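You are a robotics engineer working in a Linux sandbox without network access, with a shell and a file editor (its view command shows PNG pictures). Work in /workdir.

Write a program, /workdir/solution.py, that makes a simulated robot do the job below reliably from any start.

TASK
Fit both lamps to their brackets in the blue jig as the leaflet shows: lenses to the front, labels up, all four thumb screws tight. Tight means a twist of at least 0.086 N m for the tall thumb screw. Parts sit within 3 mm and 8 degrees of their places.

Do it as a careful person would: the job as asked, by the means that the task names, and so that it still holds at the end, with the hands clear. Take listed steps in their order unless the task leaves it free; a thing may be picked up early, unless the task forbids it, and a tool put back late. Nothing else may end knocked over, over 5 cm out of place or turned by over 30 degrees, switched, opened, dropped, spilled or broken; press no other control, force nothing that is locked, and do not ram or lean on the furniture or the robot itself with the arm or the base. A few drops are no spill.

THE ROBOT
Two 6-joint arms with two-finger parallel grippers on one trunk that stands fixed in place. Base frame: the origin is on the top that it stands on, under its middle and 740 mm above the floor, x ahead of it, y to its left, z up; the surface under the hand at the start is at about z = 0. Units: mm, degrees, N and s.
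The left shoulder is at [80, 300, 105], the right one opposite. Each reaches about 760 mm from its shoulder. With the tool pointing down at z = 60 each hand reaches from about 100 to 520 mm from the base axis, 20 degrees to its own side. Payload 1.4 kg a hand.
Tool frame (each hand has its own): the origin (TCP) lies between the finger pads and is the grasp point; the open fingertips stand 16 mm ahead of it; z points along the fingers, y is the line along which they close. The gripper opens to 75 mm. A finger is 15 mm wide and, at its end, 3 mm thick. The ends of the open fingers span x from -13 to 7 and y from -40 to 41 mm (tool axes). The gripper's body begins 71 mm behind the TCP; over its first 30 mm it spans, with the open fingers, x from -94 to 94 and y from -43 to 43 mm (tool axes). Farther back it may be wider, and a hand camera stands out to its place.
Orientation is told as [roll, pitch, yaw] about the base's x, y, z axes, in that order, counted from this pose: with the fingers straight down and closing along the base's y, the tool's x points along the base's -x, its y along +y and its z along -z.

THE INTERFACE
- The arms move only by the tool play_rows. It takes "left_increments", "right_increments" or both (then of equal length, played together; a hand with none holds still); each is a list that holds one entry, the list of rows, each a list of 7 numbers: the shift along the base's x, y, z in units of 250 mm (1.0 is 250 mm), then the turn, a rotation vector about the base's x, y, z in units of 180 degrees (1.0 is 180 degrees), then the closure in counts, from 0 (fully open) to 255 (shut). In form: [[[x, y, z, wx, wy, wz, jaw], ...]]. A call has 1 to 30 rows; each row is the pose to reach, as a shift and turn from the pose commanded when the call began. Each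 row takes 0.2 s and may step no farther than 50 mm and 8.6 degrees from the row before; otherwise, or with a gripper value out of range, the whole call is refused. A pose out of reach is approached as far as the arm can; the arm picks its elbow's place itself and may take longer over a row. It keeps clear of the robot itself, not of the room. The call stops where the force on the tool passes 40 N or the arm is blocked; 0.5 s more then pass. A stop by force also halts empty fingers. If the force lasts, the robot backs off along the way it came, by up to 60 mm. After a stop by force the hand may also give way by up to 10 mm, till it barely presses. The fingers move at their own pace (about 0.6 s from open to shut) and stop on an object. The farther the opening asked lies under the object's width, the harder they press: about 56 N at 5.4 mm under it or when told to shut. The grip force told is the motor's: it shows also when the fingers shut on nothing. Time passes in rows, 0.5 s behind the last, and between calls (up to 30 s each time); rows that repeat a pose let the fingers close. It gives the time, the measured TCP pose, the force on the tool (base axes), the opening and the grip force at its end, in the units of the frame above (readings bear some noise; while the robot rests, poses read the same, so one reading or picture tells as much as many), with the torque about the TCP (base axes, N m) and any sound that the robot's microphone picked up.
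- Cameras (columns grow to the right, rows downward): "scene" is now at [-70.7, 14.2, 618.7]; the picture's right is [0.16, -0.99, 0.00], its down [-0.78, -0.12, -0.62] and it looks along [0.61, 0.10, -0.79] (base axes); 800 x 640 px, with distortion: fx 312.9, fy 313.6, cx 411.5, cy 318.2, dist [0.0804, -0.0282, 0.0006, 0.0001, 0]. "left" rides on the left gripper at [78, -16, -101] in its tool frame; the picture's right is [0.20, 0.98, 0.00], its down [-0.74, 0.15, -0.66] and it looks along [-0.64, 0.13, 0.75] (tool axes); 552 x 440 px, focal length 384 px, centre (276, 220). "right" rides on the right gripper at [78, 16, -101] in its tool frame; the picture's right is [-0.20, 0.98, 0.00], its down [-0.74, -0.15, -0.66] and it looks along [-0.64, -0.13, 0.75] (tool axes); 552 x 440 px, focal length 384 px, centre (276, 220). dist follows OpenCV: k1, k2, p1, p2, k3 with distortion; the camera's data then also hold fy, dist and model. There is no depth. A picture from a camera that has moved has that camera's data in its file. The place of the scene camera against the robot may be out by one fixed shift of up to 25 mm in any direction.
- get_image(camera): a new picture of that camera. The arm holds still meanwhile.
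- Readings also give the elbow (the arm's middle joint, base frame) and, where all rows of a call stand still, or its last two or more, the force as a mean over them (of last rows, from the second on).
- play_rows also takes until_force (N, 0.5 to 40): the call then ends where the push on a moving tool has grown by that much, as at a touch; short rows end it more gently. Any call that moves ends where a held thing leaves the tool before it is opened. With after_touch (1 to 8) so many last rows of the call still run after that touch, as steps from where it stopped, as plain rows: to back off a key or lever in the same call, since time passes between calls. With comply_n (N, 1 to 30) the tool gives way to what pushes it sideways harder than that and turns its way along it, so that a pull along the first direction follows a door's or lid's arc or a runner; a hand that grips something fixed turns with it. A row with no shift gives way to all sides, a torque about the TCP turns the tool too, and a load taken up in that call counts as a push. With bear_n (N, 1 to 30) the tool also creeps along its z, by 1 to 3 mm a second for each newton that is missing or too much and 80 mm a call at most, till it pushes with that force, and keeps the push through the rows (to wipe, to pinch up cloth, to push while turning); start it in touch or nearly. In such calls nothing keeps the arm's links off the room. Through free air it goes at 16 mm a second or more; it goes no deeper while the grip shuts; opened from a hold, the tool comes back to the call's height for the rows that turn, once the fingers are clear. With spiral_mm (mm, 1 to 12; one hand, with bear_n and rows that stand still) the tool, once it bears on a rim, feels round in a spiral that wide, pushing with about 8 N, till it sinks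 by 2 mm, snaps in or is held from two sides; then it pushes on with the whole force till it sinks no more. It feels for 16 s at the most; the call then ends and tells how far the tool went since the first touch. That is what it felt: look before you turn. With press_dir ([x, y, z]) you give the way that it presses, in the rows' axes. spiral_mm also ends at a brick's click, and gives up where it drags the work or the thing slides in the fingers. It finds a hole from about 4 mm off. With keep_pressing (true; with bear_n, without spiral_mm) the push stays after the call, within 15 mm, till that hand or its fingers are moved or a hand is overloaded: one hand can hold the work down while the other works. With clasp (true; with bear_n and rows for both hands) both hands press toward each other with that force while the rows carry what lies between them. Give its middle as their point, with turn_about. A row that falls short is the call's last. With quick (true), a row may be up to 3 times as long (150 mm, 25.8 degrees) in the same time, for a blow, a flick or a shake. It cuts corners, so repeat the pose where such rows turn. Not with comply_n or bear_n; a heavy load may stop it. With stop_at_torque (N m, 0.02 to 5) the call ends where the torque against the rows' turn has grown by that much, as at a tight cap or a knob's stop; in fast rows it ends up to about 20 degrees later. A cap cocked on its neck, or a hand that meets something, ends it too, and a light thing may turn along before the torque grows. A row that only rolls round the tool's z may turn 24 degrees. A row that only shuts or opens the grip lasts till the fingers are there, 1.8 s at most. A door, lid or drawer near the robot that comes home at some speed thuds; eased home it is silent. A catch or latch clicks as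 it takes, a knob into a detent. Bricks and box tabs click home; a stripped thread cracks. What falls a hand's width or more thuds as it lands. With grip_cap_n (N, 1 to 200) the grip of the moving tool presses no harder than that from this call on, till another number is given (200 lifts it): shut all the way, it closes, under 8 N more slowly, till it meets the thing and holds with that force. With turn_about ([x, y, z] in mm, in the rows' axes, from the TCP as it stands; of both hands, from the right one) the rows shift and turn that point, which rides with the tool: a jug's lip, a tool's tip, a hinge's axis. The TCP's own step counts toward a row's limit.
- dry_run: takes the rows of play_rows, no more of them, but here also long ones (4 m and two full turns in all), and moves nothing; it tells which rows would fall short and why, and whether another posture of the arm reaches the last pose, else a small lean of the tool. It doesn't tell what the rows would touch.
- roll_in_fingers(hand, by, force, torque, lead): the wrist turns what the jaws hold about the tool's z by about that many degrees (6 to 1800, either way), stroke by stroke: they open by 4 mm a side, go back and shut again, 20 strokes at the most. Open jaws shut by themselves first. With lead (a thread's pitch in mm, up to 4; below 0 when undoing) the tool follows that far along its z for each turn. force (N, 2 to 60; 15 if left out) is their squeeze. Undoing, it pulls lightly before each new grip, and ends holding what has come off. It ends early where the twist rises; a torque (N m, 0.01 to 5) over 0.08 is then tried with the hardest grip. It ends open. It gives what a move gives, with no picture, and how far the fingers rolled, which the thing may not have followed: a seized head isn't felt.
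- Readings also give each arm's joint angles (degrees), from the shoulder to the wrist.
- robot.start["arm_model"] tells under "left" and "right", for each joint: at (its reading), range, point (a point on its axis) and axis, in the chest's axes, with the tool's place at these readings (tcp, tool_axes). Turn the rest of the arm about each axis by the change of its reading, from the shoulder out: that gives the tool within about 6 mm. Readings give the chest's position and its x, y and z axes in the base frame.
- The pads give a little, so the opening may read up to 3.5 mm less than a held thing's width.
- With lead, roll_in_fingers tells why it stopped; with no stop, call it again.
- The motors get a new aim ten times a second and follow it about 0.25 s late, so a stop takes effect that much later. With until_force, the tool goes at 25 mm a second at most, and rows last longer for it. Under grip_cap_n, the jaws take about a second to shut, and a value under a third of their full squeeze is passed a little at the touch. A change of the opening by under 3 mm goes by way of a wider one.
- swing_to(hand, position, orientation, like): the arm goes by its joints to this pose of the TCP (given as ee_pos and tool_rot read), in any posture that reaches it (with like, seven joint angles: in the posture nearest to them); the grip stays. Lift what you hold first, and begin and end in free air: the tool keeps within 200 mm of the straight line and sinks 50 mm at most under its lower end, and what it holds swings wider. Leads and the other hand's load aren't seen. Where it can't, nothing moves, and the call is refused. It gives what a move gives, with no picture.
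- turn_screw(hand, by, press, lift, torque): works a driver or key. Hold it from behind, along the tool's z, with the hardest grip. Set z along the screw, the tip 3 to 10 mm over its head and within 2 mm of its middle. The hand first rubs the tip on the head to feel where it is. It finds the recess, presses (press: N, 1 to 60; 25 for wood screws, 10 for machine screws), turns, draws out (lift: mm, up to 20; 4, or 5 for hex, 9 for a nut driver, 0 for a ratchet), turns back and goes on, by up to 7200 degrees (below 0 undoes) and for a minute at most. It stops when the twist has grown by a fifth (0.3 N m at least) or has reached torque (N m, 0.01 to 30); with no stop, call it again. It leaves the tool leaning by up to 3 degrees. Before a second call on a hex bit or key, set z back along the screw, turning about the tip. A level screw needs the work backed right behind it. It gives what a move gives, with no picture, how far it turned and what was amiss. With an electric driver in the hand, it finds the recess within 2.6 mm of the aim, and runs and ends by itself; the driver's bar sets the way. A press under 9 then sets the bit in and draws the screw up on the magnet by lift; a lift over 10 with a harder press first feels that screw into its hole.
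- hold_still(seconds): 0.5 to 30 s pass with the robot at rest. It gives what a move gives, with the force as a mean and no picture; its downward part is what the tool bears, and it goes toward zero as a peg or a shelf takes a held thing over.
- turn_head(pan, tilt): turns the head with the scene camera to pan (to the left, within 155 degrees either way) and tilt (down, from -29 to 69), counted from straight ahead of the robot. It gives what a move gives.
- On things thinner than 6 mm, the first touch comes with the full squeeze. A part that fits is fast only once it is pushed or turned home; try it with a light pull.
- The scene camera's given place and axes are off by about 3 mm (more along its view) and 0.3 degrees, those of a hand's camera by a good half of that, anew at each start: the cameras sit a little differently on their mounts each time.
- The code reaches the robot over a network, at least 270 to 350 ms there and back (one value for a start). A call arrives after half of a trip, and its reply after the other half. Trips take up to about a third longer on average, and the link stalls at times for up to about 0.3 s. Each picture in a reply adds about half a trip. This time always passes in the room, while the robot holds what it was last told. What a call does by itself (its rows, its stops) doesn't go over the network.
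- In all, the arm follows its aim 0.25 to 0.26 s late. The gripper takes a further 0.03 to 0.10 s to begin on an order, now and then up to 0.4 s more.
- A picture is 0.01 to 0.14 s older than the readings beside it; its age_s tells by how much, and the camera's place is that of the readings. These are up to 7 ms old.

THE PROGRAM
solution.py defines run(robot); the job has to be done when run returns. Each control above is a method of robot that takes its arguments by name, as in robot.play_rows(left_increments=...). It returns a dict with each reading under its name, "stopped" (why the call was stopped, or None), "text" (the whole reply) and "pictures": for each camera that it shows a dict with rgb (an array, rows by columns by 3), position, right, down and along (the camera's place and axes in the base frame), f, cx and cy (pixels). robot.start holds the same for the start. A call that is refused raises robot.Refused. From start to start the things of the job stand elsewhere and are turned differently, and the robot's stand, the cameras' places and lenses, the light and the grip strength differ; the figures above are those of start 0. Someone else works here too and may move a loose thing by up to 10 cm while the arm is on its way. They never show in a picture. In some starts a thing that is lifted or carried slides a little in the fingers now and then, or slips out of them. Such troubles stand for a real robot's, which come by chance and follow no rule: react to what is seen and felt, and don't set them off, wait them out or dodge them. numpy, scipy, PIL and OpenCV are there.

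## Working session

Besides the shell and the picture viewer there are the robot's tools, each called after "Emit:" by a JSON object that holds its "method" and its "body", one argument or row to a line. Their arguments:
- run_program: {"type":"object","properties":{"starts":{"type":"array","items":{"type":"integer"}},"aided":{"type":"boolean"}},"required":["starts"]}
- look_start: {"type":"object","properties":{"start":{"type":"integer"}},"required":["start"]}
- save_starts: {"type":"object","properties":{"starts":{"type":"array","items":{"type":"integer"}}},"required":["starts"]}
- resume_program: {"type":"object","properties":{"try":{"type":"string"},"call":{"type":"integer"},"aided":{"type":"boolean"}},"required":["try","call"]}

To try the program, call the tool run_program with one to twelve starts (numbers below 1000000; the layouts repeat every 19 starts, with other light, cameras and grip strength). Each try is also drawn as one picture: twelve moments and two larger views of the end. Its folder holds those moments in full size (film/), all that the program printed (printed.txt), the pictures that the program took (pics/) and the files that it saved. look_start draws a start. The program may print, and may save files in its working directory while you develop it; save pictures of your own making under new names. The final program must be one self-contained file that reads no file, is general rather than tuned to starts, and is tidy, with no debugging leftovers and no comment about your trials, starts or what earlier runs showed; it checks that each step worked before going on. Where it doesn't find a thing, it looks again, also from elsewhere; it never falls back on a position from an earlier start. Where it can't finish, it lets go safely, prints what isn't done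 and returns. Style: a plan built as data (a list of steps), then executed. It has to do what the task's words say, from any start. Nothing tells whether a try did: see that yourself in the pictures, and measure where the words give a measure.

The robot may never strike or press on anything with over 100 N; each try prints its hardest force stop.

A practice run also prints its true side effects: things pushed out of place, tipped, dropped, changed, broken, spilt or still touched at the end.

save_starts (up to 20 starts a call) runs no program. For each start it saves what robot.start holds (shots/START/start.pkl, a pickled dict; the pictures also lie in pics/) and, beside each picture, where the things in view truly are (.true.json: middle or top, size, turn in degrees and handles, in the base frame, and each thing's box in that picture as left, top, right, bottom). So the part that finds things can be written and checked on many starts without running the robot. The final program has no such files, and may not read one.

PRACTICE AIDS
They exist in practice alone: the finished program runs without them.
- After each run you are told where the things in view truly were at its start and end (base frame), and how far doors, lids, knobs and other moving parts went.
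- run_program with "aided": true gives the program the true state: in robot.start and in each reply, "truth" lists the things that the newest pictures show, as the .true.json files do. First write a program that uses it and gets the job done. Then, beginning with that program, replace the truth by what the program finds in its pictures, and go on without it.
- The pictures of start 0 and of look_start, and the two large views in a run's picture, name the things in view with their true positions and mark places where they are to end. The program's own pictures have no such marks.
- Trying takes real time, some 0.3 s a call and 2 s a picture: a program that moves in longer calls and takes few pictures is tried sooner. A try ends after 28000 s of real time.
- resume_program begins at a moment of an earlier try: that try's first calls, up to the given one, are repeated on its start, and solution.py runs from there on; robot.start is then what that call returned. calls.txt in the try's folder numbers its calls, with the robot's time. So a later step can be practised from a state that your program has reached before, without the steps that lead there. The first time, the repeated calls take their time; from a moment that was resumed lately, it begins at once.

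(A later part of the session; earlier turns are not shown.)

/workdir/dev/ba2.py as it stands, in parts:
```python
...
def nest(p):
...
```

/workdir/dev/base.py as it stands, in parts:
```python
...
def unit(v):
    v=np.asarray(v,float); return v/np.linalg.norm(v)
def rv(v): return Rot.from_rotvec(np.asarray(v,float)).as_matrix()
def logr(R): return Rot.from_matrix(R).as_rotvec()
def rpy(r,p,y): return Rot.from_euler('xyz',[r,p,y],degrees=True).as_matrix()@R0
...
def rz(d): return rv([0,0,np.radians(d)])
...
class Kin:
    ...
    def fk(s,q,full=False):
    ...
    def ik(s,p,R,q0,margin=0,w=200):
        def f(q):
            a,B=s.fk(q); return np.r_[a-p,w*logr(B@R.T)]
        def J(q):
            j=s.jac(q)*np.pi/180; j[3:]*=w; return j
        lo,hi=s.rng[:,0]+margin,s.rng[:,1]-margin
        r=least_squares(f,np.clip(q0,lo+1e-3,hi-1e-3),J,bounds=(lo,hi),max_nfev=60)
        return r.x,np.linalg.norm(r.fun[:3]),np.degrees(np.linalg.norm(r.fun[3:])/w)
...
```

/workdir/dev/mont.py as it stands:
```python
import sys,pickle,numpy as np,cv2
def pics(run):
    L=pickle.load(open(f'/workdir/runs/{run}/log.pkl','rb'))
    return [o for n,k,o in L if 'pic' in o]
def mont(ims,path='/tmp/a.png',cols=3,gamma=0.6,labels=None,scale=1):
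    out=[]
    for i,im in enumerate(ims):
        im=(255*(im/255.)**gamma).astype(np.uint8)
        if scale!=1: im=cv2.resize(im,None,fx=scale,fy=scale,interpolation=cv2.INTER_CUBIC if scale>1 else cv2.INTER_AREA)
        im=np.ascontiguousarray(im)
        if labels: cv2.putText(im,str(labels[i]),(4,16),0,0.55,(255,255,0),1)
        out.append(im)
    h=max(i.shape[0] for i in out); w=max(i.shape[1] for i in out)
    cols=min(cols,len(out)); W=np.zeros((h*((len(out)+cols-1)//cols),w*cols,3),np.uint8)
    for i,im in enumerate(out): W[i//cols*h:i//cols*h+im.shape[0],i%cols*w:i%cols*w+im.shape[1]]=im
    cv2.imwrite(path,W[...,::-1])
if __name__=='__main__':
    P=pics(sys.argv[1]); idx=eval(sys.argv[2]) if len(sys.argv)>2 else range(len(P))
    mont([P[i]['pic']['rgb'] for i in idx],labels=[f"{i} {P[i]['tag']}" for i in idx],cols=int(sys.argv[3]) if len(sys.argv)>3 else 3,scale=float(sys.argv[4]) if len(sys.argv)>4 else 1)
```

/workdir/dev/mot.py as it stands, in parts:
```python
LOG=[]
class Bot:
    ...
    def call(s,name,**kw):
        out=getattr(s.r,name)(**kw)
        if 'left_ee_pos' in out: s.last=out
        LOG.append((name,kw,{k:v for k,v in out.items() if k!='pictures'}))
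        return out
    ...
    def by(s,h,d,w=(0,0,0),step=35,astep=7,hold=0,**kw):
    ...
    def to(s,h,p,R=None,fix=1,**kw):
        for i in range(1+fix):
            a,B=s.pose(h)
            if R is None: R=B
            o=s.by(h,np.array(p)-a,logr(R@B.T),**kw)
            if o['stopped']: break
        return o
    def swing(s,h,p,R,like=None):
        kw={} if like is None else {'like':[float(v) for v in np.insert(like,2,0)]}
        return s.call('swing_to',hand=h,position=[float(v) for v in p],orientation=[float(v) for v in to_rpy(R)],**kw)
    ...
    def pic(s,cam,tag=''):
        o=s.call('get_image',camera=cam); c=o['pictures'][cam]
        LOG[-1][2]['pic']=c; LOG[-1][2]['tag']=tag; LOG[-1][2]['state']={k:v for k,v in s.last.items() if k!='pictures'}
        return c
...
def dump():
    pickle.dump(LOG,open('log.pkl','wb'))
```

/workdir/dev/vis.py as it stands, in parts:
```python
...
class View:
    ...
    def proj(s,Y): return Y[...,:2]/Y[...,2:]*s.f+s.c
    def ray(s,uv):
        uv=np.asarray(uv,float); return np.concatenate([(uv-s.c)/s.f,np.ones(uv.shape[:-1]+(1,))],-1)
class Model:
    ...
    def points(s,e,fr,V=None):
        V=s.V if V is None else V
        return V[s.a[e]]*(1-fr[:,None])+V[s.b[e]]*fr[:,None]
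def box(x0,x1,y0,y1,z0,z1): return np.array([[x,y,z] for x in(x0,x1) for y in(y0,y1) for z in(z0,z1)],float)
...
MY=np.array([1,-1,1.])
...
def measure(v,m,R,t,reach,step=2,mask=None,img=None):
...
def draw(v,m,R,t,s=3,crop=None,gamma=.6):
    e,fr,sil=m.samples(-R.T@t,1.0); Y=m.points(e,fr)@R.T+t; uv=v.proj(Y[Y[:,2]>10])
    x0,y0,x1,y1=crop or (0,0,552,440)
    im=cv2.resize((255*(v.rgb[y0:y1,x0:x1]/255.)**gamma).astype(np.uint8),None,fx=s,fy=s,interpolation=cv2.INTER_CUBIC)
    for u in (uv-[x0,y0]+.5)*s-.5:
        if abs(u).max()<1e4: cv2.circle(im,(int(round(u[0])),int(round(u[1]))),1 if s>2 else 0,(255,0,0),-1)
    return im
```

View /tmp/a.png

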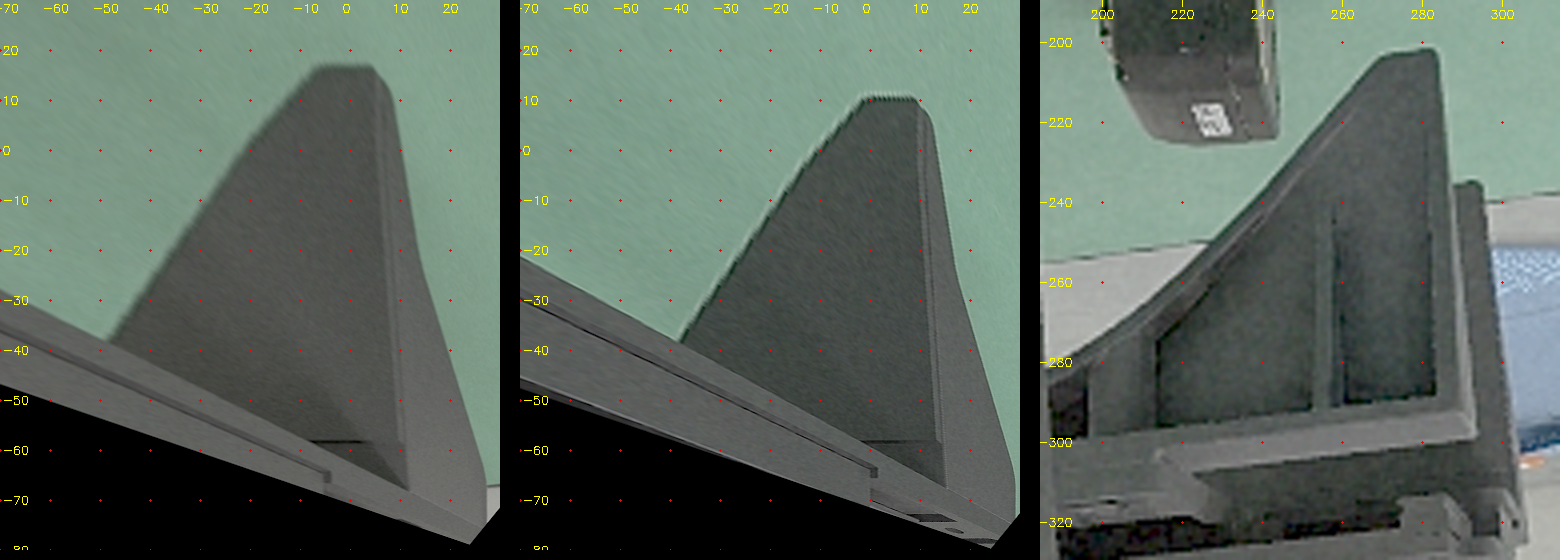

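```bash
cd /workdir/dev; cat >> vis.py <<'E'
def pose_rows(v,Y,uv,n,pivot):
    "residuals and their derivatives by a shift and a turn about pivot (camera axes)"
    r=((v.proj(Y)-uv)*n).sum(1); a=n*v.f/Y[:,2:]
    g=np.c_[a,-(a*Y[:,:2]).sum(1)/Y[:,2]]
    return r,np.c_[g,np.cross(Y-pivot,g)],g
def bundle(views,poses,fn,par,free,reaches,masks=None,prior=None,psig=None,sil_only=False,keep=None,step=2,g0=10):
    "fn(par,i)->solids; prior: i->(R,t,sig_t,sig_r)"
    par=dict(par); p0=dict(par); ids=list(views)
    for reach in reaches:
        N=len(free)+6*len(ids); H=np.zeros((N,N)); b=np.zeros(N); st={}
        for j,i in enumerate(ids):
            v=views[i]; R,t=poses[i]; m=Model(fn(par,i))
            e,fr,uv,n,g,sil=measure(v,m,R,t,reach,step,None if masks is None else masks[i])
            X=m.points(e,fr); r,J,G=pose_rows(v,X@R.T+t,uv,n,t)
            w=np.minimum(g/g0,1)**2/(1+(r/(0.25*reach))**2)**2
            if sil_only: w*=sil
            if keep: w*=keep(X,m.k[e])
            Jp=np.zeros((len(r),len(free)))
            for k,a in enumerate(free):
                q=dict(par); q[a]+=.01; Jp[:,k]=((m.points(e,fr,np.vstack(fn(q,i)))-X)@R.T*G).sum(1)/.01
            ix=np.r_[np.arange(len(free)),len(free)+6*j+np.arange(6)]; A=np.c_[Jp,J]
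            H[np.ix_(ix,ix)]+=A.T@(A*w[:,None]); b[ix]-=A.T@(w*r); st[i]=(w.sum().round(),np.sqrt((w*r*r).sum()/w.sum()).round(2))
            ix=ix[-6:]; H[ix,ix]+=[1e-2]*3+[10]*3
            if prior:
                Rp,tp,s1,s2=prior[i]; W=np.r_[[1/s1**2]*3,[1/s2**2]*3]; H[ix,ix]+=W; b[ix]-=W*np.r_[t-tp,logr(R@Rp.T)]
        for k,a in enumerate(free):
            W=1/(psig or {}).get(a,2)**2; H[k,k]+=W; b[k]-=W*(par[a]-p0[a])
        x=np.linalg.solve(H,b)
        for k,a in enumerate(free): par[a]+=x[k]
        for j,i in enumerate(ids):
            d=x[len(free)+6*j:][:6]; poses[i]=(rv(d[3:])@poses[i][0],poses[i][1]+d[:3])
    return par,st
def toolcam(c,s,h):
    "tool to camera"
    v=View(c); R=rpy(*s[h+'_tool_rot']); p=np.array(s[h+'_ee_pos'])
    return v,v.R.T@R,v.R.T@(p-v.p)
def pp(par): return {k:round(float(x),2) for k,x in par.items()}
E
cat > ba3.py <<'E'
from vis import *
from mont import *
par=dict(a0=-6,b0=4.5,o0=1.8,z0=16,a1=-20,b1=6,o1=4,z1=2,i1=0,a2=-31,b2=6.5,o2=6.5,z2=-12,i2=.3,a3=-64,b3=9,o3=20,z3=-57,i3=2,i0=0)
def finger(p,op):
    S=[np.array([[x,y+op/2,p['z%d'%k]] for x in (p['a%d'%k],p['b%d'%k]) for y in (p['i%d'%k],p['o%d'%k])]) for k in range(4)]
    f=[np.vstack(S[k:k+2]) for k in range(3)]
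    return f+[a*MY for a in f]
if __name__=='__main__':
    views={};poses={};op={};prior={}
    for i in range(19):
        s=pickle.load(open(f'../shots/{i}/start.pkl','rb'))
        for h in ('left','right'):
            v,R,t=toolcam(s['pictures'][h],s,h); k=(i,h); views[k]=v; poses[k]=(R,t); op[k]=s[h+'_opening']; prior[k]=(R,t,1.2,.002)
    mask=np.zeros((440,552),bool); mask[345:]=True
    kw=dict(masks={k:mask for k in views},prior=prior,sil_only=True,step=1)
    fn=lambda p,i:finger(p,op[i])
    bundle(views,poses,fn,par,[],[14,14,10,8],**kw)
    free=[k for k in par if k not in('z0','i0','z3')]
    par,st=bundle(views,poses,fn,par,free,[8,8,6,6,4,4,3,3,2,2],psig={k:.5 for k in free},**kw)
    print(pp(par)); D=[]
    for k in views:
        R,t=poses[k]; R1,t1=prior[k][:2]; D.append(np.r_[-R.T@t+R1.T@t1,np.degrees(logr(R.T@R1)),-R1.T@t1,st[k]])
    D=np.array(D); print(D[:8]); print(D[0::2].mean(0),D[1::2].mean(0),D[0::2].std(0),D[1::2].std(0),sep='\n')
    mont([draw(views[k],Model(fn(par,k)),*poses[k],s=2,crop=(60,120,500,380)) for k in [(3,'left'),(4,'right')]],gamma=1)
E
time python3 ba3.py
```

```text
{'a0': -5.12, 'b0': 5.46, 'o0': 2.74, 'z0': 16.0, 'a1': -15.16, 'b1': 6.09, 'o1': 4.32, 'z1': 4.74, 'i1': -0.17, 'a2': -28.63, 'b2': 5.72, 'o2': 7.14, 'z2': -10.36, 'i2': 0.57, 'a3': -65.16, 'b3': 7.41, 'o3': 24.48, 'z3': -57.0, 'i3': 2.57, 'i0': 0.0}
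[[  -0.8     0.52   -1.12    0.06   -0.1    -0.04   77.64  -15.61 -100.78  201.      0.19]
 [  -2.18   -1.49    0.65   -0.11   -0.06    0.05   78.24   15.76 -101.25  217.      0.18]
 [  -0.01    1.93   -0.05   -0.01    0.06   -0.03   77.46  -15.65 -100.86  216.      0.18]
 [  -1.3    -0.75    1.43   -0.05   -0.01    0.04   78.59   16.57 -101.34  221.      0.18]
 [  -0.65   -0.65   -2.2     0.02   -0.02   -0.04   77.76  -15.68 -100.89  206.      0.2 ]
 [  -0.85    1.75   -3.82    0.      0.01   -0.04   78.59   15.79 -101.43   95.      0.26]
 [  -2.35    0.94   -0.1     0.02   -0.05   -0.02   78.22  -15.96 -100.83  190.      0.2 ]
 [  -0.81    0.37    2.89   -0.22    0.04    0.12   77.5    15.49 -101.23  204.      0.19]]
[  -0.41    0.06    0.09    0.04   -0.01   -0.04   77.67  -15.92 -100.86  200.16    0.19]
[  -1.27    0.34    0.99   -0.12   -0.01    0.04   77.88   16.04 -101.3   207.84    0.19]
[ 0.81  1.25  1.19  0.07  0.04  0.04  0.35  0.36  0.12 26.62  0.01]
[ 1.53  1.32  1.95  0.07  0.04  0.05  0.69  0.52  0.14 27.55  0.02]
real	0m4.789s
user	0m4.554s
sys	0m0.309s
```

View /tmp/a.png

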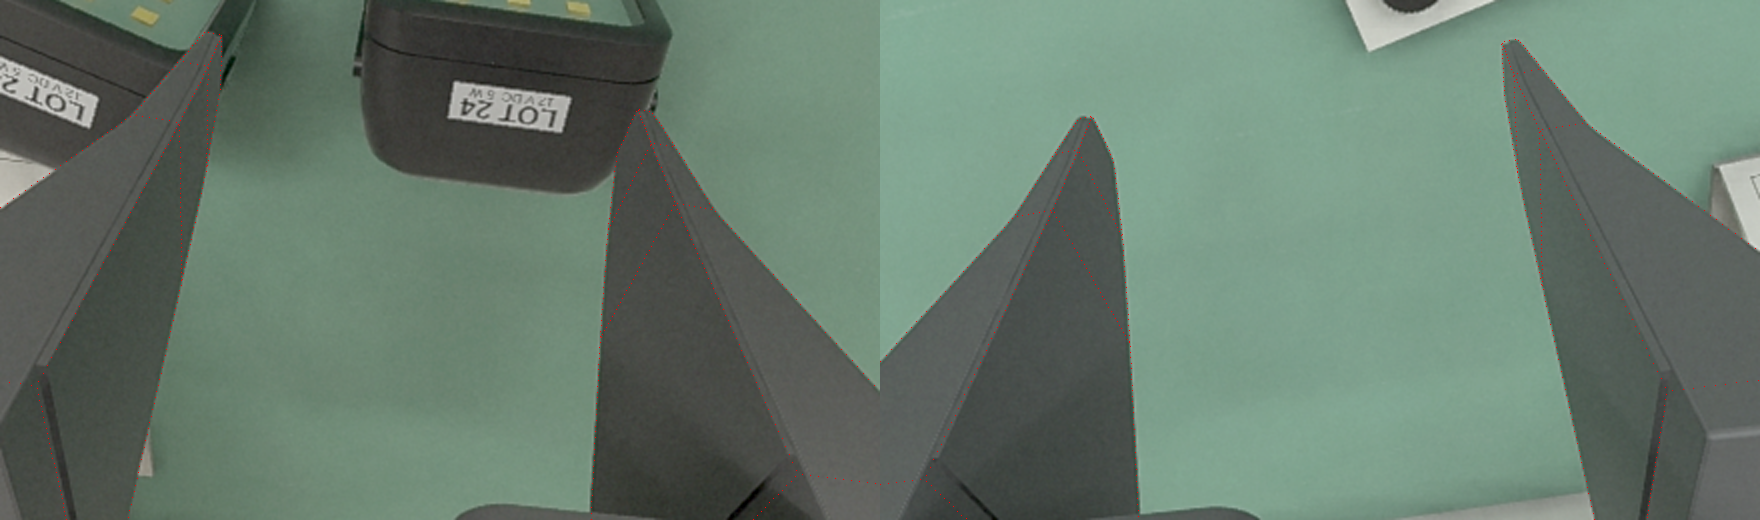

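```bash
cd /workdir/dev; cat >> vis.py <<'E'
FSEC=[(16,-5.1,5.5,0,2.7),(4.7,-15.2,6.1,-.15,4.3),(-10.4,-28.6,5.7,.55,7.1),(-57,-65.2,7.4,2.6,24.5)]
def fingers(op):
    S=[box(a,b,i+op/2,o+op/2,z,z)[::2] for z,a,b,i,o in FSEC]
    f=[np.vstack(S[k:k+2]) for k in range(3)]
    return f+[a*MY for a in f]
def render(v,solids,R,t,grow=0):
    m=np.zeros(v.rgb.shape[:2],np.uint8)
    for S in solids:
        Y=S@R.T+t; Y=Y[Y[:,2]>10]
        if len(Y)>2: cv2.fillConvexPoly(m,cv2.convexHull((np.clip(v.proj(Y),-3000,3000)*8).astype(np.int32)),1,shift=3)
    if grow: m=cv2.dilate(m,np.ones((2*grow+1,)*2,np.uint8))
    return m>0
def handmask(v,R,t,op,grow=4):
    b=box(-70,12,op/2,op/2+30,-75,-56)
    return render(v,fingers(op)+[b,b*MY,box(-90,14,-50,50,-90,-62)],R,t,grow)
def blueness(img): return (img[...,2]-.5*img[...,0]-.5*img[...,1])/(img.sum(2)+30)
def slide(v,solids,R,t,score,reach):
    "turn the camera so that the drawn solids cover the best part of score"
    k=2; r=reach//k; m=render(v,solids,R,t)[::k,::k].astype(np.float32)
    s=cv2.copyMakeBorder(score[::k,::k].astype(np.float32),r,r,r,r,cv2.BORDER_CONSTANT,value=0)
    c=cv2.matchTemplate(s,m,cv2.TM_CCORR); j,i=np.unravel_index(c.argmax(),c.shape)
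    y,x=np.nonzero(m); a=np.array([x.mean(),y.mean()])*k; d0,d1=unit(v.ray(a)),unit(v.ray(a+np.array([i-r,j-r])*k))
    Q=rv(np.cross(d0,d1)); return Q@R,Q@t
def mount(c,s,h):
    v,R,t=toolcam(c,s,h); mask=np.zeros((440,552),bool); mask[345:]=True; best=None
    for d in ([0,0,0],[3,0,0],[-3,0,0]):
        poses={0:(R,t+d)}
        _,st=bundle({0:v},poses,lambda p,i:fingers(s[h+'_opening']),{},[],[14,14,10,8,6,4,3,2,2],masks={0:mask},prior={0:(R,t,1.5,.002)},sil_only=True,step=1)
        if best is None or st[0][0]>best[0]: best=(st[0][0],poses[0])
    return best[1]
E
cat > ba4.py <<'E'
from ba2 import *
P=pics('003_start6')
M={'left':mount(P[0]['pic'],P[0]['state'],'left'),'right':mount(P[5]['pic'],P[5]['state'],'right')}
par.update(sp=147,qx0=-22,qx1=28,qw=26,qh=-50,gx0=-58,gx1=205,gw=55,gt=6)
def jig(p,i=None):
    n=nest(p); return n+[a+[p['sp'],0,0] for a in n]+[box(p['gx0'],p['gx1'],-p['gw'],p['gw'],p['qh']-p['gt'],p['qh'])]
views={};poses={};masks={};hand={}
for i in range(13,40):
    v=View(P[i]['pic']); h=hand[i]='right' if i<26 else 'left'; views[i]=v
    assert np.linalg.norm(v.p-P[i]['state'][h+'_ee_pos'])<140
    masks[i]=handmask(v,*M[h],75)
    R,t=v.R.T,v.R.T@(np.array([298,20,56])-v.p); S=jig(par); S=S[:8]+S[9:17]
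    sc=np.where(blueness(v.img)>.17,1,-.7)*~masks[i]
    poses[i]=slide(v,S,R,t,sc,70)
blue=lambda X,k:(k%9<8)&(k<18)
bundle(views,poses,jig,par,[],[16,16,12,12,8,8],masks,keep=blue)
par,st=bundle(views,poses,jig,par,['sp'],[8,8,6,6,4,4],masks,keep=blue); print(par['sp'])
free=[k for k in par if k[0] not in 'qg' and k!='w']
par,st=bundle(views,poses,jig,par,free,[4,4,3,3,3,2,2,2],masks,keep=blue,g0=6)
par,st=bundle(views,poses,jig,par,[k for k in par if k[0] in 'qg'],[14,14,10,10,8,6,4,3,3,2],masks,g0=6)
print(pp(par)); print([(int(a),float(b)) for a,b in st.values()])
pickle.dump((par,poses,M,hand),open('/tmp/ba4.pkl','wb'))
m=Model(jig(par))
mont([draw(views[i],m,*poses[i],s=2,crop=(80,0,480,300)) for i in (14,18,22,36)],cols=2,gamma=1)
E
time python3 ba4.py
```

```text
145.94505098858062
{'xf': -29.93, 'xb': 35.98, 'w': 48.0, 't': 9.53, 'sx': 12.69, 'si': 44.26, 'sh': 8.89, 'sj': 41.11, 'sk': 4.36, 'fx1': -25.99, 'fw': 23.49, 'fh': 23.13, 'fx2': -22.61, 'fh2': 15.45, 'fx3': -20.17, 'fh3': 12.73, 'fx4': -15.81, 'fh4': 7.37, 'bx0': 17.43, 'bx1': 29.27, 'bh0': 15.64, 'bh1': 17.08, 'bx2': 16.29, 'bh2': 11.29, 'px1': 35.95, 'pi': 15.06, 'ph0': 26.66, 'ph1': 31.01, 'qx0': -22.83, 'qx1': 27.08, 'qw': 25.09, 'qh': -57.38, 'gx0': -58.02, 'gx1': 208.12, 'gw': 58.54, 'gt': 0.22, 'sp': 145.25}
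[(737, 0.22), (405, 0.22), (478, 0.23), (222, 0.33), (179, 0.38), (710, 0.23), (453, 0.28), (732, 0.22), (946, 0.22), (504, 0.23), (990, 0.24), (727, 0.25), (691, 0.22), (767, 0.23), (391, 0.25), (418, 0.24), (694, 0.28), (374, 0.28), (402, 0.28), (603, 0.24), (174, 0.37), (660, 0.26), (887, 0.25), (433, 0.26), (641, 0.29), (263, 0.35), (683, 0.24)]
real	0m18.915s
user	0m24.183s
sys	0m0.243s
```

View /tmp/a.png

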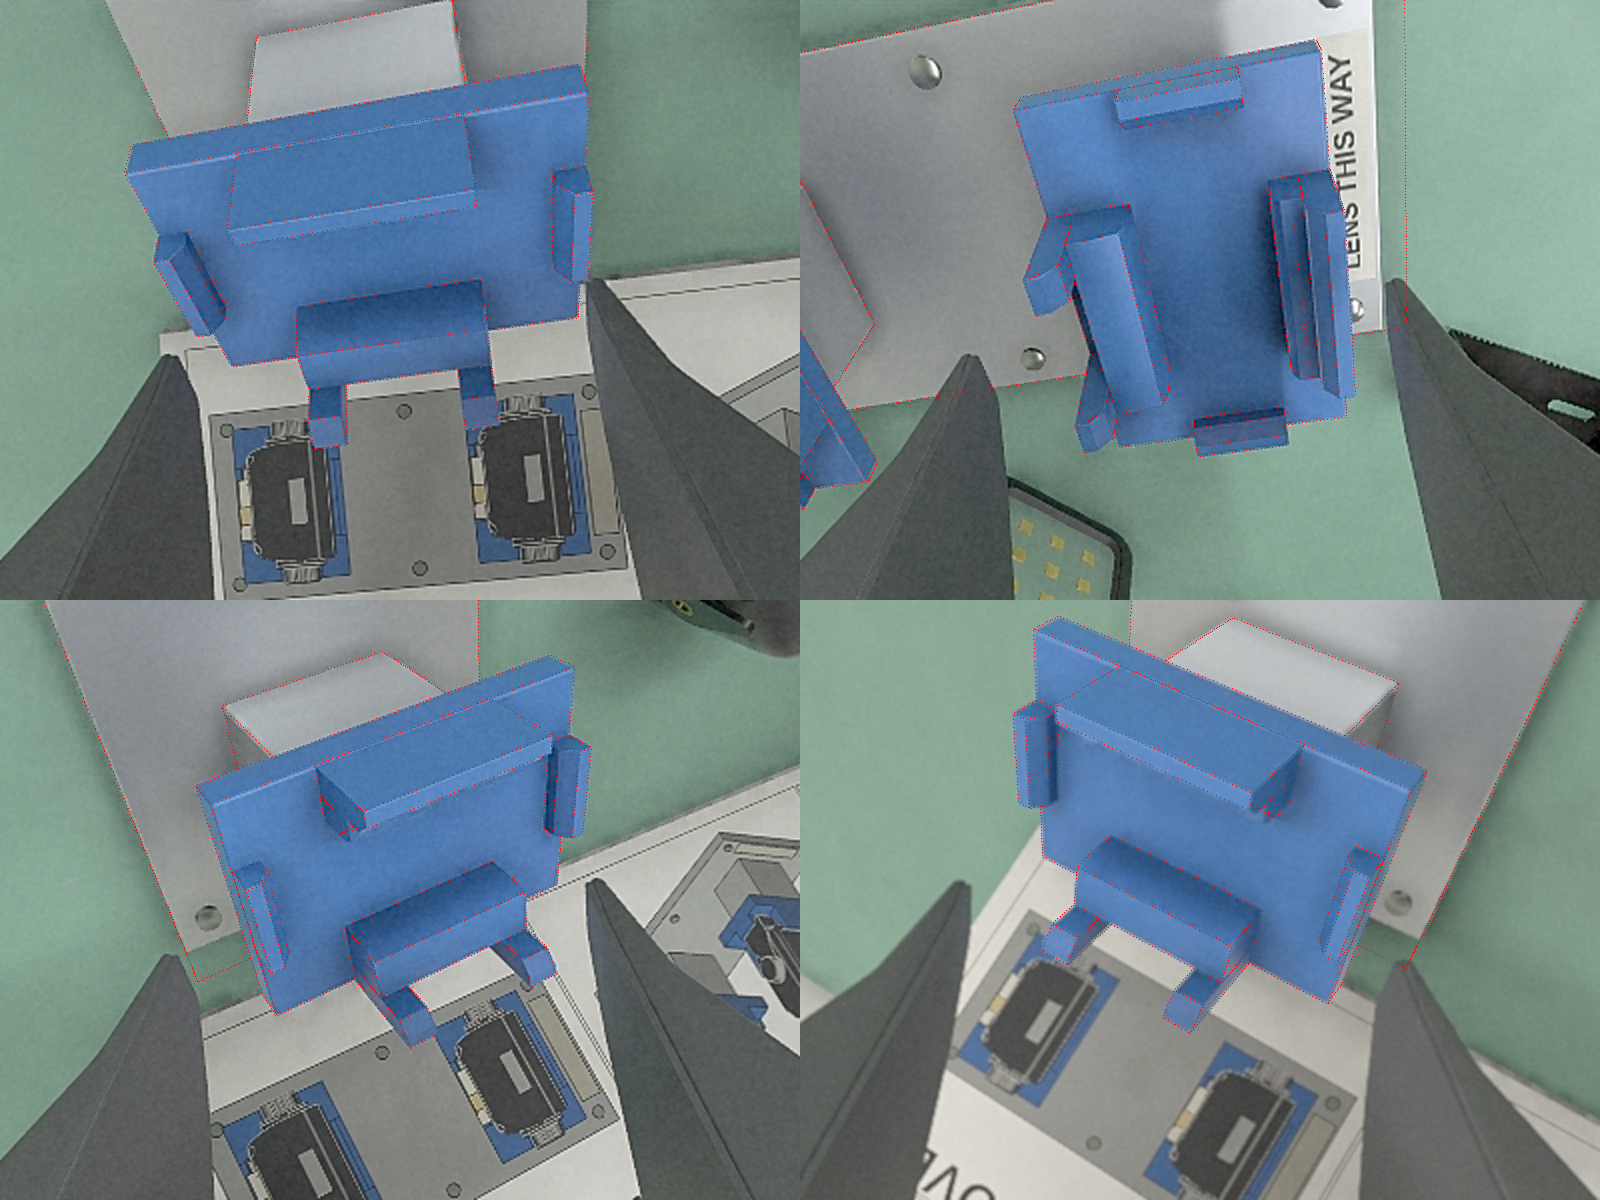

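```bash
cd /workdir/dev; cat > ba5.py <<'E'
from vis import *
from mont import *
P=pics('003_start6'); par,poses,M,hand=pickle.load(open('/tmp/ba4.pkl','rb'))
s0=pickle.load(open('../shots/6/start.pkl','rb')); K={h:Kin(s0,h) for h in M}
def grav(k,q):
    p,R,A,Pt=k.fk(q,True)
    c=[(1,1.4,(Pt[1]+Pt[2])/2),(2,1.0,(Pt[2]+Pt[3])/2),(3,.45,(Pt[3]+Pt[4])/2),(4,.4,Pt[5]),(5,.7,p+R@[-44,0,-90])]
    return np.array([sum(m*9.81e-3*np.cross(x-Pt[j],[0,0,-1])@A[j] for l,m,x in c if l>=j) for j in range(6)])
D=[]
for i in poses:
    h=hand[i]; st=P[i]['state']; q=np.array(st[h+'_joint angles'])[Kin.IDX]
    p,R=K[h].fk(q); p1,R1=np.array(st[h+'_ee_pos']),rpy(*st[h+'_tool_rot'])
    if i in(13,20,30): print('fk err',p-p1,np.degrees(logr(R@R1.T)))
    Rj,tj=poses[i]; D.append((i,h,q,grav(K[h],q),Rj.T@M[h][0],Rj.T@M[h][1],-Rj.T@tj))
def res(x,mode,out=False):
    r=[]
    for i,h,q,g,Rt,dt,c in D:
        o=x[5:11] if h=='left' else x[11:17]
        dq=o+(x[17:23]*g if mode>0 else 0)+(x[23:29]*np.tanh(g/.1) if mode>1 else 0)
        p,R=K[h].fk(q+dq); Q=rz(x[3])
        e=np.r_[x[:3]+Q@(c*x[4]+dt)-p,np.degrees(logr(Q@Rt@R.T))]
        r.append(e if out else e*[1,1,1,3,3,3])
    return np.array(r) if out else np.r_[np.ravel(r),x[5:]*.01]
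for mode in range(3):
    r=least_squares(res,np.r_[298,20,56,0,.95,np.zeros(24)],args=(mode,),loss='soft_l1')
    print(mode,r.x[:4],'scale %.4f sp %.2f'%(r.x[4],r.x[4]*par['sp']),'\n',r.x[5:].reshape(-1,6),'\nrms',res(r.x,mode,True).std(0))
print(np.c_[[d[0] for d in D],res(r.x,2,True),[d[3] for d in D]])
E
python3 ba5.py
```

```text
fk err [-0.05 -0.14 -0.02] [ 0.02  0.   -0.  ]
fk err [ 0.17 -0.37  0.24] [-0.01 -0.03 -0.06]
fk err [ 0.26 -0.39  0.02] [ 0.01 -0.08  0.02]
0 [300.06  16.51  60.11  -0.75] scale 0.9379 sp 136.24 
 [[ 1.45  0.01  0.15 -1.14  2.07  1.1 ]
 [-0.32  0.44  0.49  0.74  1.2  -1.14]
 [ 0.    0.    0.    0.    0.    0.  ]
 [ 0.    0.    0.    0.    0.    0.  ]] 
rms [1.37 2.22 1.53 0.59 0.7  0.59]
1 [300.01  16.28  60.6   -0.82] scale 0.9380 sp 136.25 
 [[ 1.49  0.38  2.05 -1.26  2.04  1.05]
 [-0.34  0.71  2.56  0.57  1.18 -1.1 ]
 [ 0.   -0.03 -0.4   0.74  0.24 13.71]
 [ 0.    0.    0.    0.    0.    0.  ]] 
rms [1.27 2.24 1.44 0.57 0.72 0.59]
2 [300.18  16.28  60.03  -0.81] scale 0.9393 sp 136.43 
 [[ 1.47  0.01  0.54 -1.49  2.05  1.01]
 [-0.36  0.37  0.98  0.39  1.2  -1.13]
 [ 0.   -0.04 -0.38  0.64 -1.22  3.96]
 [-0.    0.38  1.55  0.16  0.4  43.03]] 
rms [1.28 2.25 1.44 0.56 0.73 0.56]
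[[13.    1.53  0.55  0.74  0.    0.03 -0.43  0.    9.77  5.08  0.1   0.   -0.  ]
 [14.   -0.85  0.84  0.42 -0.04  0.09  0.1   0.   11.88  5.12  0.45 -0.11  0.  ]
 [15.   -0.74  0.41 -0.12  0.04  0.19  0.23  0.   11.36  5.31  0.49  0.01  0.  ]
 [16.   -0.99  0.1   0.45  0.01 -2.21 -0.46  0.   10.65  5.59  0.55  0.27  0.  ]
 [17.    1.56 10.83 -2.45 -2.72 -1.49 -2.66  0.    7.02  5.75  0.69  0.22  0.  ]
 [18.    1.43 -0.6  -0.36  0.01 -0.09 -0.2   0.   10.22  5.08  0.1   0.    0.  ]
 [19.   -0.47 -0.25 -0.45 -0.17 -0.26  0.13  0.    9.2   5.14  0.13  0.11  0.  ]
 [20.    0.41 -1.35 -1.17 -0.2   0.13 -0.13  0.    9.13  5.43  0.37 -0.02  0.  ]
 [21.   -0.52  0.02  1.35  0.17 -0.22  0.21  0.    6.98  5.66  0.61  0.26 -0.  ]
 [22.   -0.27  0.53  2.07  0.34  0.    0.24  0.    9.78  5.78  0.71  0.23 -0.  ]
 [23.    0.14 -0.42  1.52  0.22 -0.52  0.16  0.    5.53  5.64  0.68  0.38 -0.  ]
 [24.    0.35 -0.31 -0.87 -0.63  0.09 -0.37  0.    9.4   5.09  0.08 -0.17  0.  ]
 [25.   -0.27 -0.37 -1.92 -0.45  0.05 -0.12  0.    8.52  5.47  0.46 -0.23  0.  ]
 [26.   -1.79 -1.08  1.5   0.3   0.12  0.02  0.    9.08  5.1   0.07 -0.   -0.  ]
 [27.   -0.39 -1.19  0.64  0.08  0.14  0.01  0.   10.96  5.34  0.43 -0.1   0.  ]
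 [28.   -0.24 -0.53 -0.75  0.13 -0.12 -0.1   0.   10.44  5.46  0.52  0.02  0.  ]
 [29.    0.97  1.29  0.81 -0.22 -0.35  0.29  0.    8.77  5.11  0.26  0.1   0.  ]
 [30.   -0.07  0.63  0.05  0.13 -0.07  0.18  0.    9.99  5.53  0.46  0.29  0.  ]
 [31.   -0.23  0.84 -2.56  0.09  0.25  0.18  0.    7.28  5.8   0.8   0.18 -0.  ]
 [32.   -0.21 -0.53  0.86 -0.15 -0.07 -0.02  0.    9.22  5.13  0.08  0.01  0.  ]
 [33.    0.56 -2.69 -4.92 -0.36  2.38 -0.82  0.    8.21  5.15  0.1   0.12  0.  ]
 [34.    0.4   0.47 -0.18  0.06 -0.06  0.3   0.    8.09  5.45  0.38 -0.01  0.  ]
 [35.   -0.84 -0.21  0.53  0.01 -0.26 -0.12  0.    6.32  5.59  0.54  0.27  0.  ]
 [36.   -0.14 -0.11  0.1  -0.1  -0.01 -0.05  0.    9.31  5.74  0.67  0.25  0.  ]
 [37.    1.39  0.16 -0.12  0.13 -0.3  -0.14  0.    5.2   5.5   0.53  0.42  0.  ]
 [38.    5.19  2.07 -0.32 -0.18  0.85  0.18  0.    8.27  5.16  0.1  -0.17  0.  ]
 [39.   -0.73 -0.27  0.03  0.4  -0.1   0.19  0.    7.45  5.54  0.5  -0.22  0.  ]]
```

```bash
cd /workdir/dev
cat > e3.py <<'E'
def run(robot):
    b=Bot(robot)
    try:
        for h,sg in (('right',-1),('left',1)):
            k=b.kin[h]
            for p,R in (([300,20+sg*20,150],rpy(0,-20,-45*sg)),([440,20+sg*70,140],rpy(-45*sg,-10,0))):
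                b.to(h,[330,sg*200,190],rpy(0,-15,0),fix=0)
                b.swing(h,p,R); p=np.array(p,float)
                q0,e,a=k.ik(p,R,b.q(h)); print(h,q0,b.q(h)-q0)
                for s in [0,1,2,3,2.5,2,1.5,1,.5,0,-.5,-1,-1.5,-2,-2.25,-2.5,-2.75,-3,-1.5,0,1.5,2,0]:
                    q=q0+s*np.array([.5,.5,1,1.5,1.5,1.5]); p1,R1=k.fk(q)
                    b.by(h,p1-p,logr(R1@R.T),hold=1); p,R=p1,R1
                    LOG[-1][2].update(qc=q,hand=h,s=s)
                    if s in (3,-3,0): b.pic(h,'jig'); LOG[-1][2].update(qc=q,hand=h)
                b.call('hold_still',seconds=10); LOG[-1][2].update(qc=q,hand=h,s=99)
            b.to(h,[300,sg*330,200],rpy(0,0,0),fix=0)
    finally:
        dump()
E
cat base.py mot.py e3.py > ../solution.py
```

```text
(no output)
```

Emit:
{"method": "run_program", "body": {
  "starts": [6,0]
}}

```text
start 6: the program ran to its end; ended at 188 s after 130 calls; force stops 0; side effects: none; picture: runs/004_start6/film.png
truly, at the start (base frame, mm): steel lamp bracket middle [204.0, 114.0, 28.0], turned -30.0 degrees; taped spot lamp middle [398.0, 157.0, 33.0], turned -49.0 degrees; steel lamp bracket middle [295.0, 261.0, 28.0], turned -60.0 degrees; taped spot lamp middle [433.0, 304.0, 33.0], turned -97.0 degrees; tall thumb screw middle [204.0, -250.0, 17.0], turned -74.0 degrees; tall thumb screw middle [190.0, -202.0, 17.0], turned -74.0 degrees; tall thumb screw middle [177.0, -154.0, 17.0], turned -74.0 degrees; tall thumb screw middle [380.0, -156.0, 9.0], turned -161.0 degrees; leaflet middle [616.0, 135.0, 133.0], turned -92.0 degrees; screw holder middle [183.0, -178.0, 8.0], turned -74.0 degrees
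truly, at the end (base frame, mm): steel lamp bracket middle [204.0, 114.0, 28.0], turned -30.0 degrees; taped spot lamp middle [398.0, 157.0, 33.0], turned -49.0 degrees; steel lamp bracket middle [295.0, 261.0, 28.0], turned -60.0 degrees; taped spot lamp middle [433.0, 304.0, 33.0], turned -97.0 degrees; tall thumb screw middle [204.0, -250.0, 17.0], turned -74.0 degrees; tall thumb screw middle [190.0, -202.0, 17.0], turned -74.0 degrees; tall thumb screw middle [177.0, -154.0, 17.0], turned -74.0 degrees; tall thumb screw middle [380.0, -156.0, 9.0], turned -161.0 degrees; screw holder middle [183.0, -178.0, 8.0], turned -74.0 degrees; leaflet middle [616.0, 135.0, 133.0], turned -92.0 degrees
right [51.62 16.17 80.22 63.73 92.26  6.22] [ 0.38 -0.67  1.78  1.07  0.24  1.58]
right [18.2  27.   79.06 48.09 50.7  23.41] [ 0.3  -0.1   2.24  2.61  4.7  -0.81]
left [47.4   9.16 88.84 62.01 90.82  2.26] [ 0.1  -0.66 -0.34  1.39  0.38  2.04]
left [12.92 25.56 80.67 52.02 48.56 17.08] [0.18 0.04 1.73 2.58 5.24 0.82]

start 0: the program ran to its end; ended at 191 s after 130 calls; force stops 0; side effects: none; picture: runs/004_start0/film.png
truly, at the start (base frame, mm): steel lamp bracket middle [269.0, 204.0, 28.0], turned 89.0 degrees; taped spot lamp middle [413.0, 151.0, 33.0], turned -68.0 degrees; steel lamp bracket middle [202.0, 192.0, 28.0], turned -62.0 degrees; taped spot lamp middle [409.0, 263.0, 33.0], turned -115.0 degrees; tall thumb screw middle [250.0, -267.0, 17.0], turned -76.0 degrees; tall thumb screw middle [237.0, -218.0, 17.0], turned -76.0 degrees; tall thumb screw middle [225.0, -170.0, 17.0], turned -76.0 degrees; tall thumb screw middle [212.0, -121.0, 17.0], turned -76.0 degrees; screw holder middle [231.0, -194.0, 8.0], turned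 -76.0 degrees; leaflet middle [611.0, 16.0, 133.0], turned -92.0 degrees
truly, at the end (base frame, mm): steel lamp bracket middle [269.0, 204.0, 28.0], turned 89.0 degrees; taped spot lamp middle [413.0, 151.0, 33.0], turned -68.0 degrees; steel lamp bracket middle [202.0, 192.0, 28.0], turned -62.0 degrees; taped spot lamp middle [409.0, 263.0, 33.0], turned -115.0 degrees; tall thumb screw middle [250.0, -267.0, 17.0], turned -76.0 degrees; tall thumb screw middle [237.0, -218.0, 17.0], turned -76.0 degrees; tall thumb screw middle [225.0, -170.0, 17.0], turned -76.0 degrees; tall thumb screw middle [212.0, -121.0, 17.0], turned -76.0 degrees; screw holder middle [231.0, -194.0, 8.0], turned -76.0 degrees; leaflet middle [611.0, 16.0, 133.0], turned -92.0 degrees
right [51.6  16.16 80.26 63.7  92.25  6.21] [ 0.3  -0.66  1.74  0.9   0.25  1.69]
right [18.18 27.   79.09 48.06 50.69 23.4 ] [ 0.42  0.1   2.01  2.44  4.81 -0.9 ]
left [47.39  9.16 88.9  61.96 90.81  2.25] [ 0.21 -0.26 -0.9   1.64  0.49  2.05]
left [12.92 25.57 80.72 51.96 48.56 17.09] [ 0.28 -0.07  1.98  2.24  5.04  0.81]
```

```bash
cd /workdir; cat > /tmp/f.py <<'E'
import sys; sys.path.insert(0,'/workdir/dev')
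from base import *
import matplotlib
E
python3 /tmp/f.py 2>&1 | tail -1
cat > /tmp/f.py <<'E'
import sys; sys.path.insert(0,'/workdir/dev')
from base import *
for run in ('004_start6','004_start0'):
    L=pickle.load(open(f'runs/{run}/log.pkl','rb'))
    D=[(o['s'],np.array(o[o['hand']+'_joint angles'])[Kin.IDX]-o['qc'],o[o['hand']+'_wrist_force']) for n,k,o in L if 's' in o]
    for i in range(24):
        if run[-1]=='6' or i in (3,17,23): print('%5.2f'%D[i][0],' | '.join(' '.join('%5.2f'%x for x in D[i+24*j][1]) for j in (0,1,3)))
    print()
E
python3 /tmp/f.py
```

```text
ModuleNotFoundError: No module named 'matplotlib'
 0.00  0.38 -0.57  1.38  0.67  0.14  0.68 |  0.30 -0.10  1.24  0.81  1.10 -0.51 |  0.18  0.04  0.83  0.98  1.04  0.62
 1.00 -0.02 -1.07  0.38 -0.83 -0.86 -0.72 |  0.00 -0.60  0.24 -0.69 -0.40 -0.61 | -0.12 -0.46 -0.17 -0.52 -0.46 -0.68
 2.00 -0.22 -1.27 -0.22 -1.43 -0.66 -0.72 | -0.30 -1.00 -0.76 -0.59 -0.80 -0.91 | -0.22 -0.96 -0.47 -1.12 -0.86 -0.78
 3.00 -0.32 -1.07 -0.82 -0.93 -0.86 -0.72 | -0.40 -1.30 -0.36 -1.19 -1.00 -0.61 | -0.32 -1.36 -0.67 -1.02 -0.86 -0.78
 2.50 -0.17 -0.62 -0.32 -0.08 -0.11  0.03 | -0.25 -1.05  0.14 -0.24 -0.15  0.24 | -0.07 -1.01 -0.17 -0.17 -0.11 -0.03
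 2.00  0.08 -0.47  0.18  0.57  0.54  0.48 | -0.10 -0.80  0.64  0.51  0.50  0.49 | -0.02 -0.76  0.23  0.58  0.64  0.62
 1.50  0.13 -0.22  0.68  1.12  0.59  0.73 |  0.05 -0.65  1.14  1.06  1.25  0.84 |  0.13 -0.51  0.73  0.63  0.99  0.87
 1.00  0.28  0.03  1.18  0.87  0.64  0.48 |  0.20 -0.40  1.44  0.91  1.00  0.49 |  0.38 -0.26  1.23  0.68  1.14  1.02
 0.50  0.43  0.28  1.58  0.72  0.59  0.63 |  0.35 -0.15  1.64  0.76  1.25  0.64 |  0.33 -0.11  1.43  0.63  1.09  0.97
 0.00  0.58  0.53  0.88  0.97  0.84  0.78 |  0.40  0.10  1.34  0.71  1.30  0.69 |  0.38  0.14  1.23  0.48  1.24  1.12
-0.50  0.33  0.78  1.28  0.52  0.79  0.73 |  0.25  0.35  1.14  0.96  1.25  0.54 |  0.43  0.39  1.43  0.43  1.39  1.17
-1.00  0.48  0.93  1.38  0.57  0.84  0.78 |  0.20  0.60  1.04  0.81  1.00  0.69 |  0.28  0.64  1.33  0.48  1.04  0.62
-1.50  0.43  1.18  1.88  0.32  0.79  0.83 |  0.25  0.85  0.54  1.46  0.95  0.34 |  0.43  0.89  0.93  0.83  1.29  0.87
-2.00  0.38  1.43  1.08  1.07  0.64  0.58 |  0.20  1.00  0.74  1.31  1.00  0.49 |  0.38  1.14  0.83  1.08  1.24  0.82
-2.25  0.41  1.25  1.33  0.44  0.72  0.56 |  0.33  1.12  0.29  1.69  1.28  0.26 |  0.30  1.26  0.38  1.16  1.11  0.59
-2.50  0.53  1.38  1.28  0.82  0.99  0.83 |  0.35  1.25  0.34  1.46  1.05  0.34 |  0.33  1.39  0.63  1.03  0.99  0.67
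-2.75  0.36  1.40  1.33  0.69  0.77  0.51 |  0.48  1.37  0.49  1.24  1.33  0.71 |  0.35  1.51  0.68  0.91  1.06  0.64
-3.00  0.48  1.33  1.58  0.67  0.94  0.78 |  0.30  1.40  0.74  0.81  1.10  0.69 |  0.38  1.54  0.93  0.88  1.24  0.82
-1.50 -0.07  0.68  0.08 -0.78 -0.81 -0.87 | -0.15  0.75 -0.76 -1.14 -1.05 -0.76 | -0.07  0.79 -0.47 -1.07 -0.91 -0.83
 0.00 -0.62 -0.07 -1.22 -0.83 -1.06 -0.92 | -0.20 -0.00 -1.36 -0.79 -0.80 -0.61 | -0.32  0.04 -0.57 -1.12 -0.96 -0.68
 1.50 -0.37 -0.82 -1.02 -0.88 -0.81 -0.77 | -0.35 -0.65 -1.06 -1.14 -0.75 -0.66 | -0.17 -0.71 -0.17 -1.17 -0.91 -0.63
 2.00 -0.32 -0.97 -0.72 -0.83 -0.66 -0.72 | -0.40 -0.90 -0.86 -1.19 -0.80 -0.51 | -0.22 -0.96  0.23 -1.52 -0.76 -0.58
 0.00  0.28 -0.07  1.18  1.17  0.84  0.58 |  0.30  0.10  1.04  1.11  1.30  0.59 |  0.38  0.14  0.73  0.88  1.24  0.92
99.00  0.18 -0.07  0.88  0.87  0.74  0.28 |  0.20  0.10  0.74  1.01  1.10  0.49 |  0.38  0.04  0.63  0.78  1.24  0.82

 3.00 -0.30 -1.46 -0.26 -1.00 -0.95 -0.61 | -0.48 -1.30 -0.79 -0.96 -0.89 -0.70 | -0.42 -1.27 -1.12 -0.76 -0.86 -0.49
-3.00  0.50  1.54  0.94  1.10  1.05  0.79 |  0.52  1.40  0.61  1.04  1.41  0.50 |  0.38  1.53  1.28  1.04  1.24  0.81
99.00  0.30  0.14  1.74 -0.00  0.95  0.89 |  0.22 -0.00  0.51  0.54  1.21  0.90 | -0.02  0.13  0.98  0.84  1.14  0.41
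```

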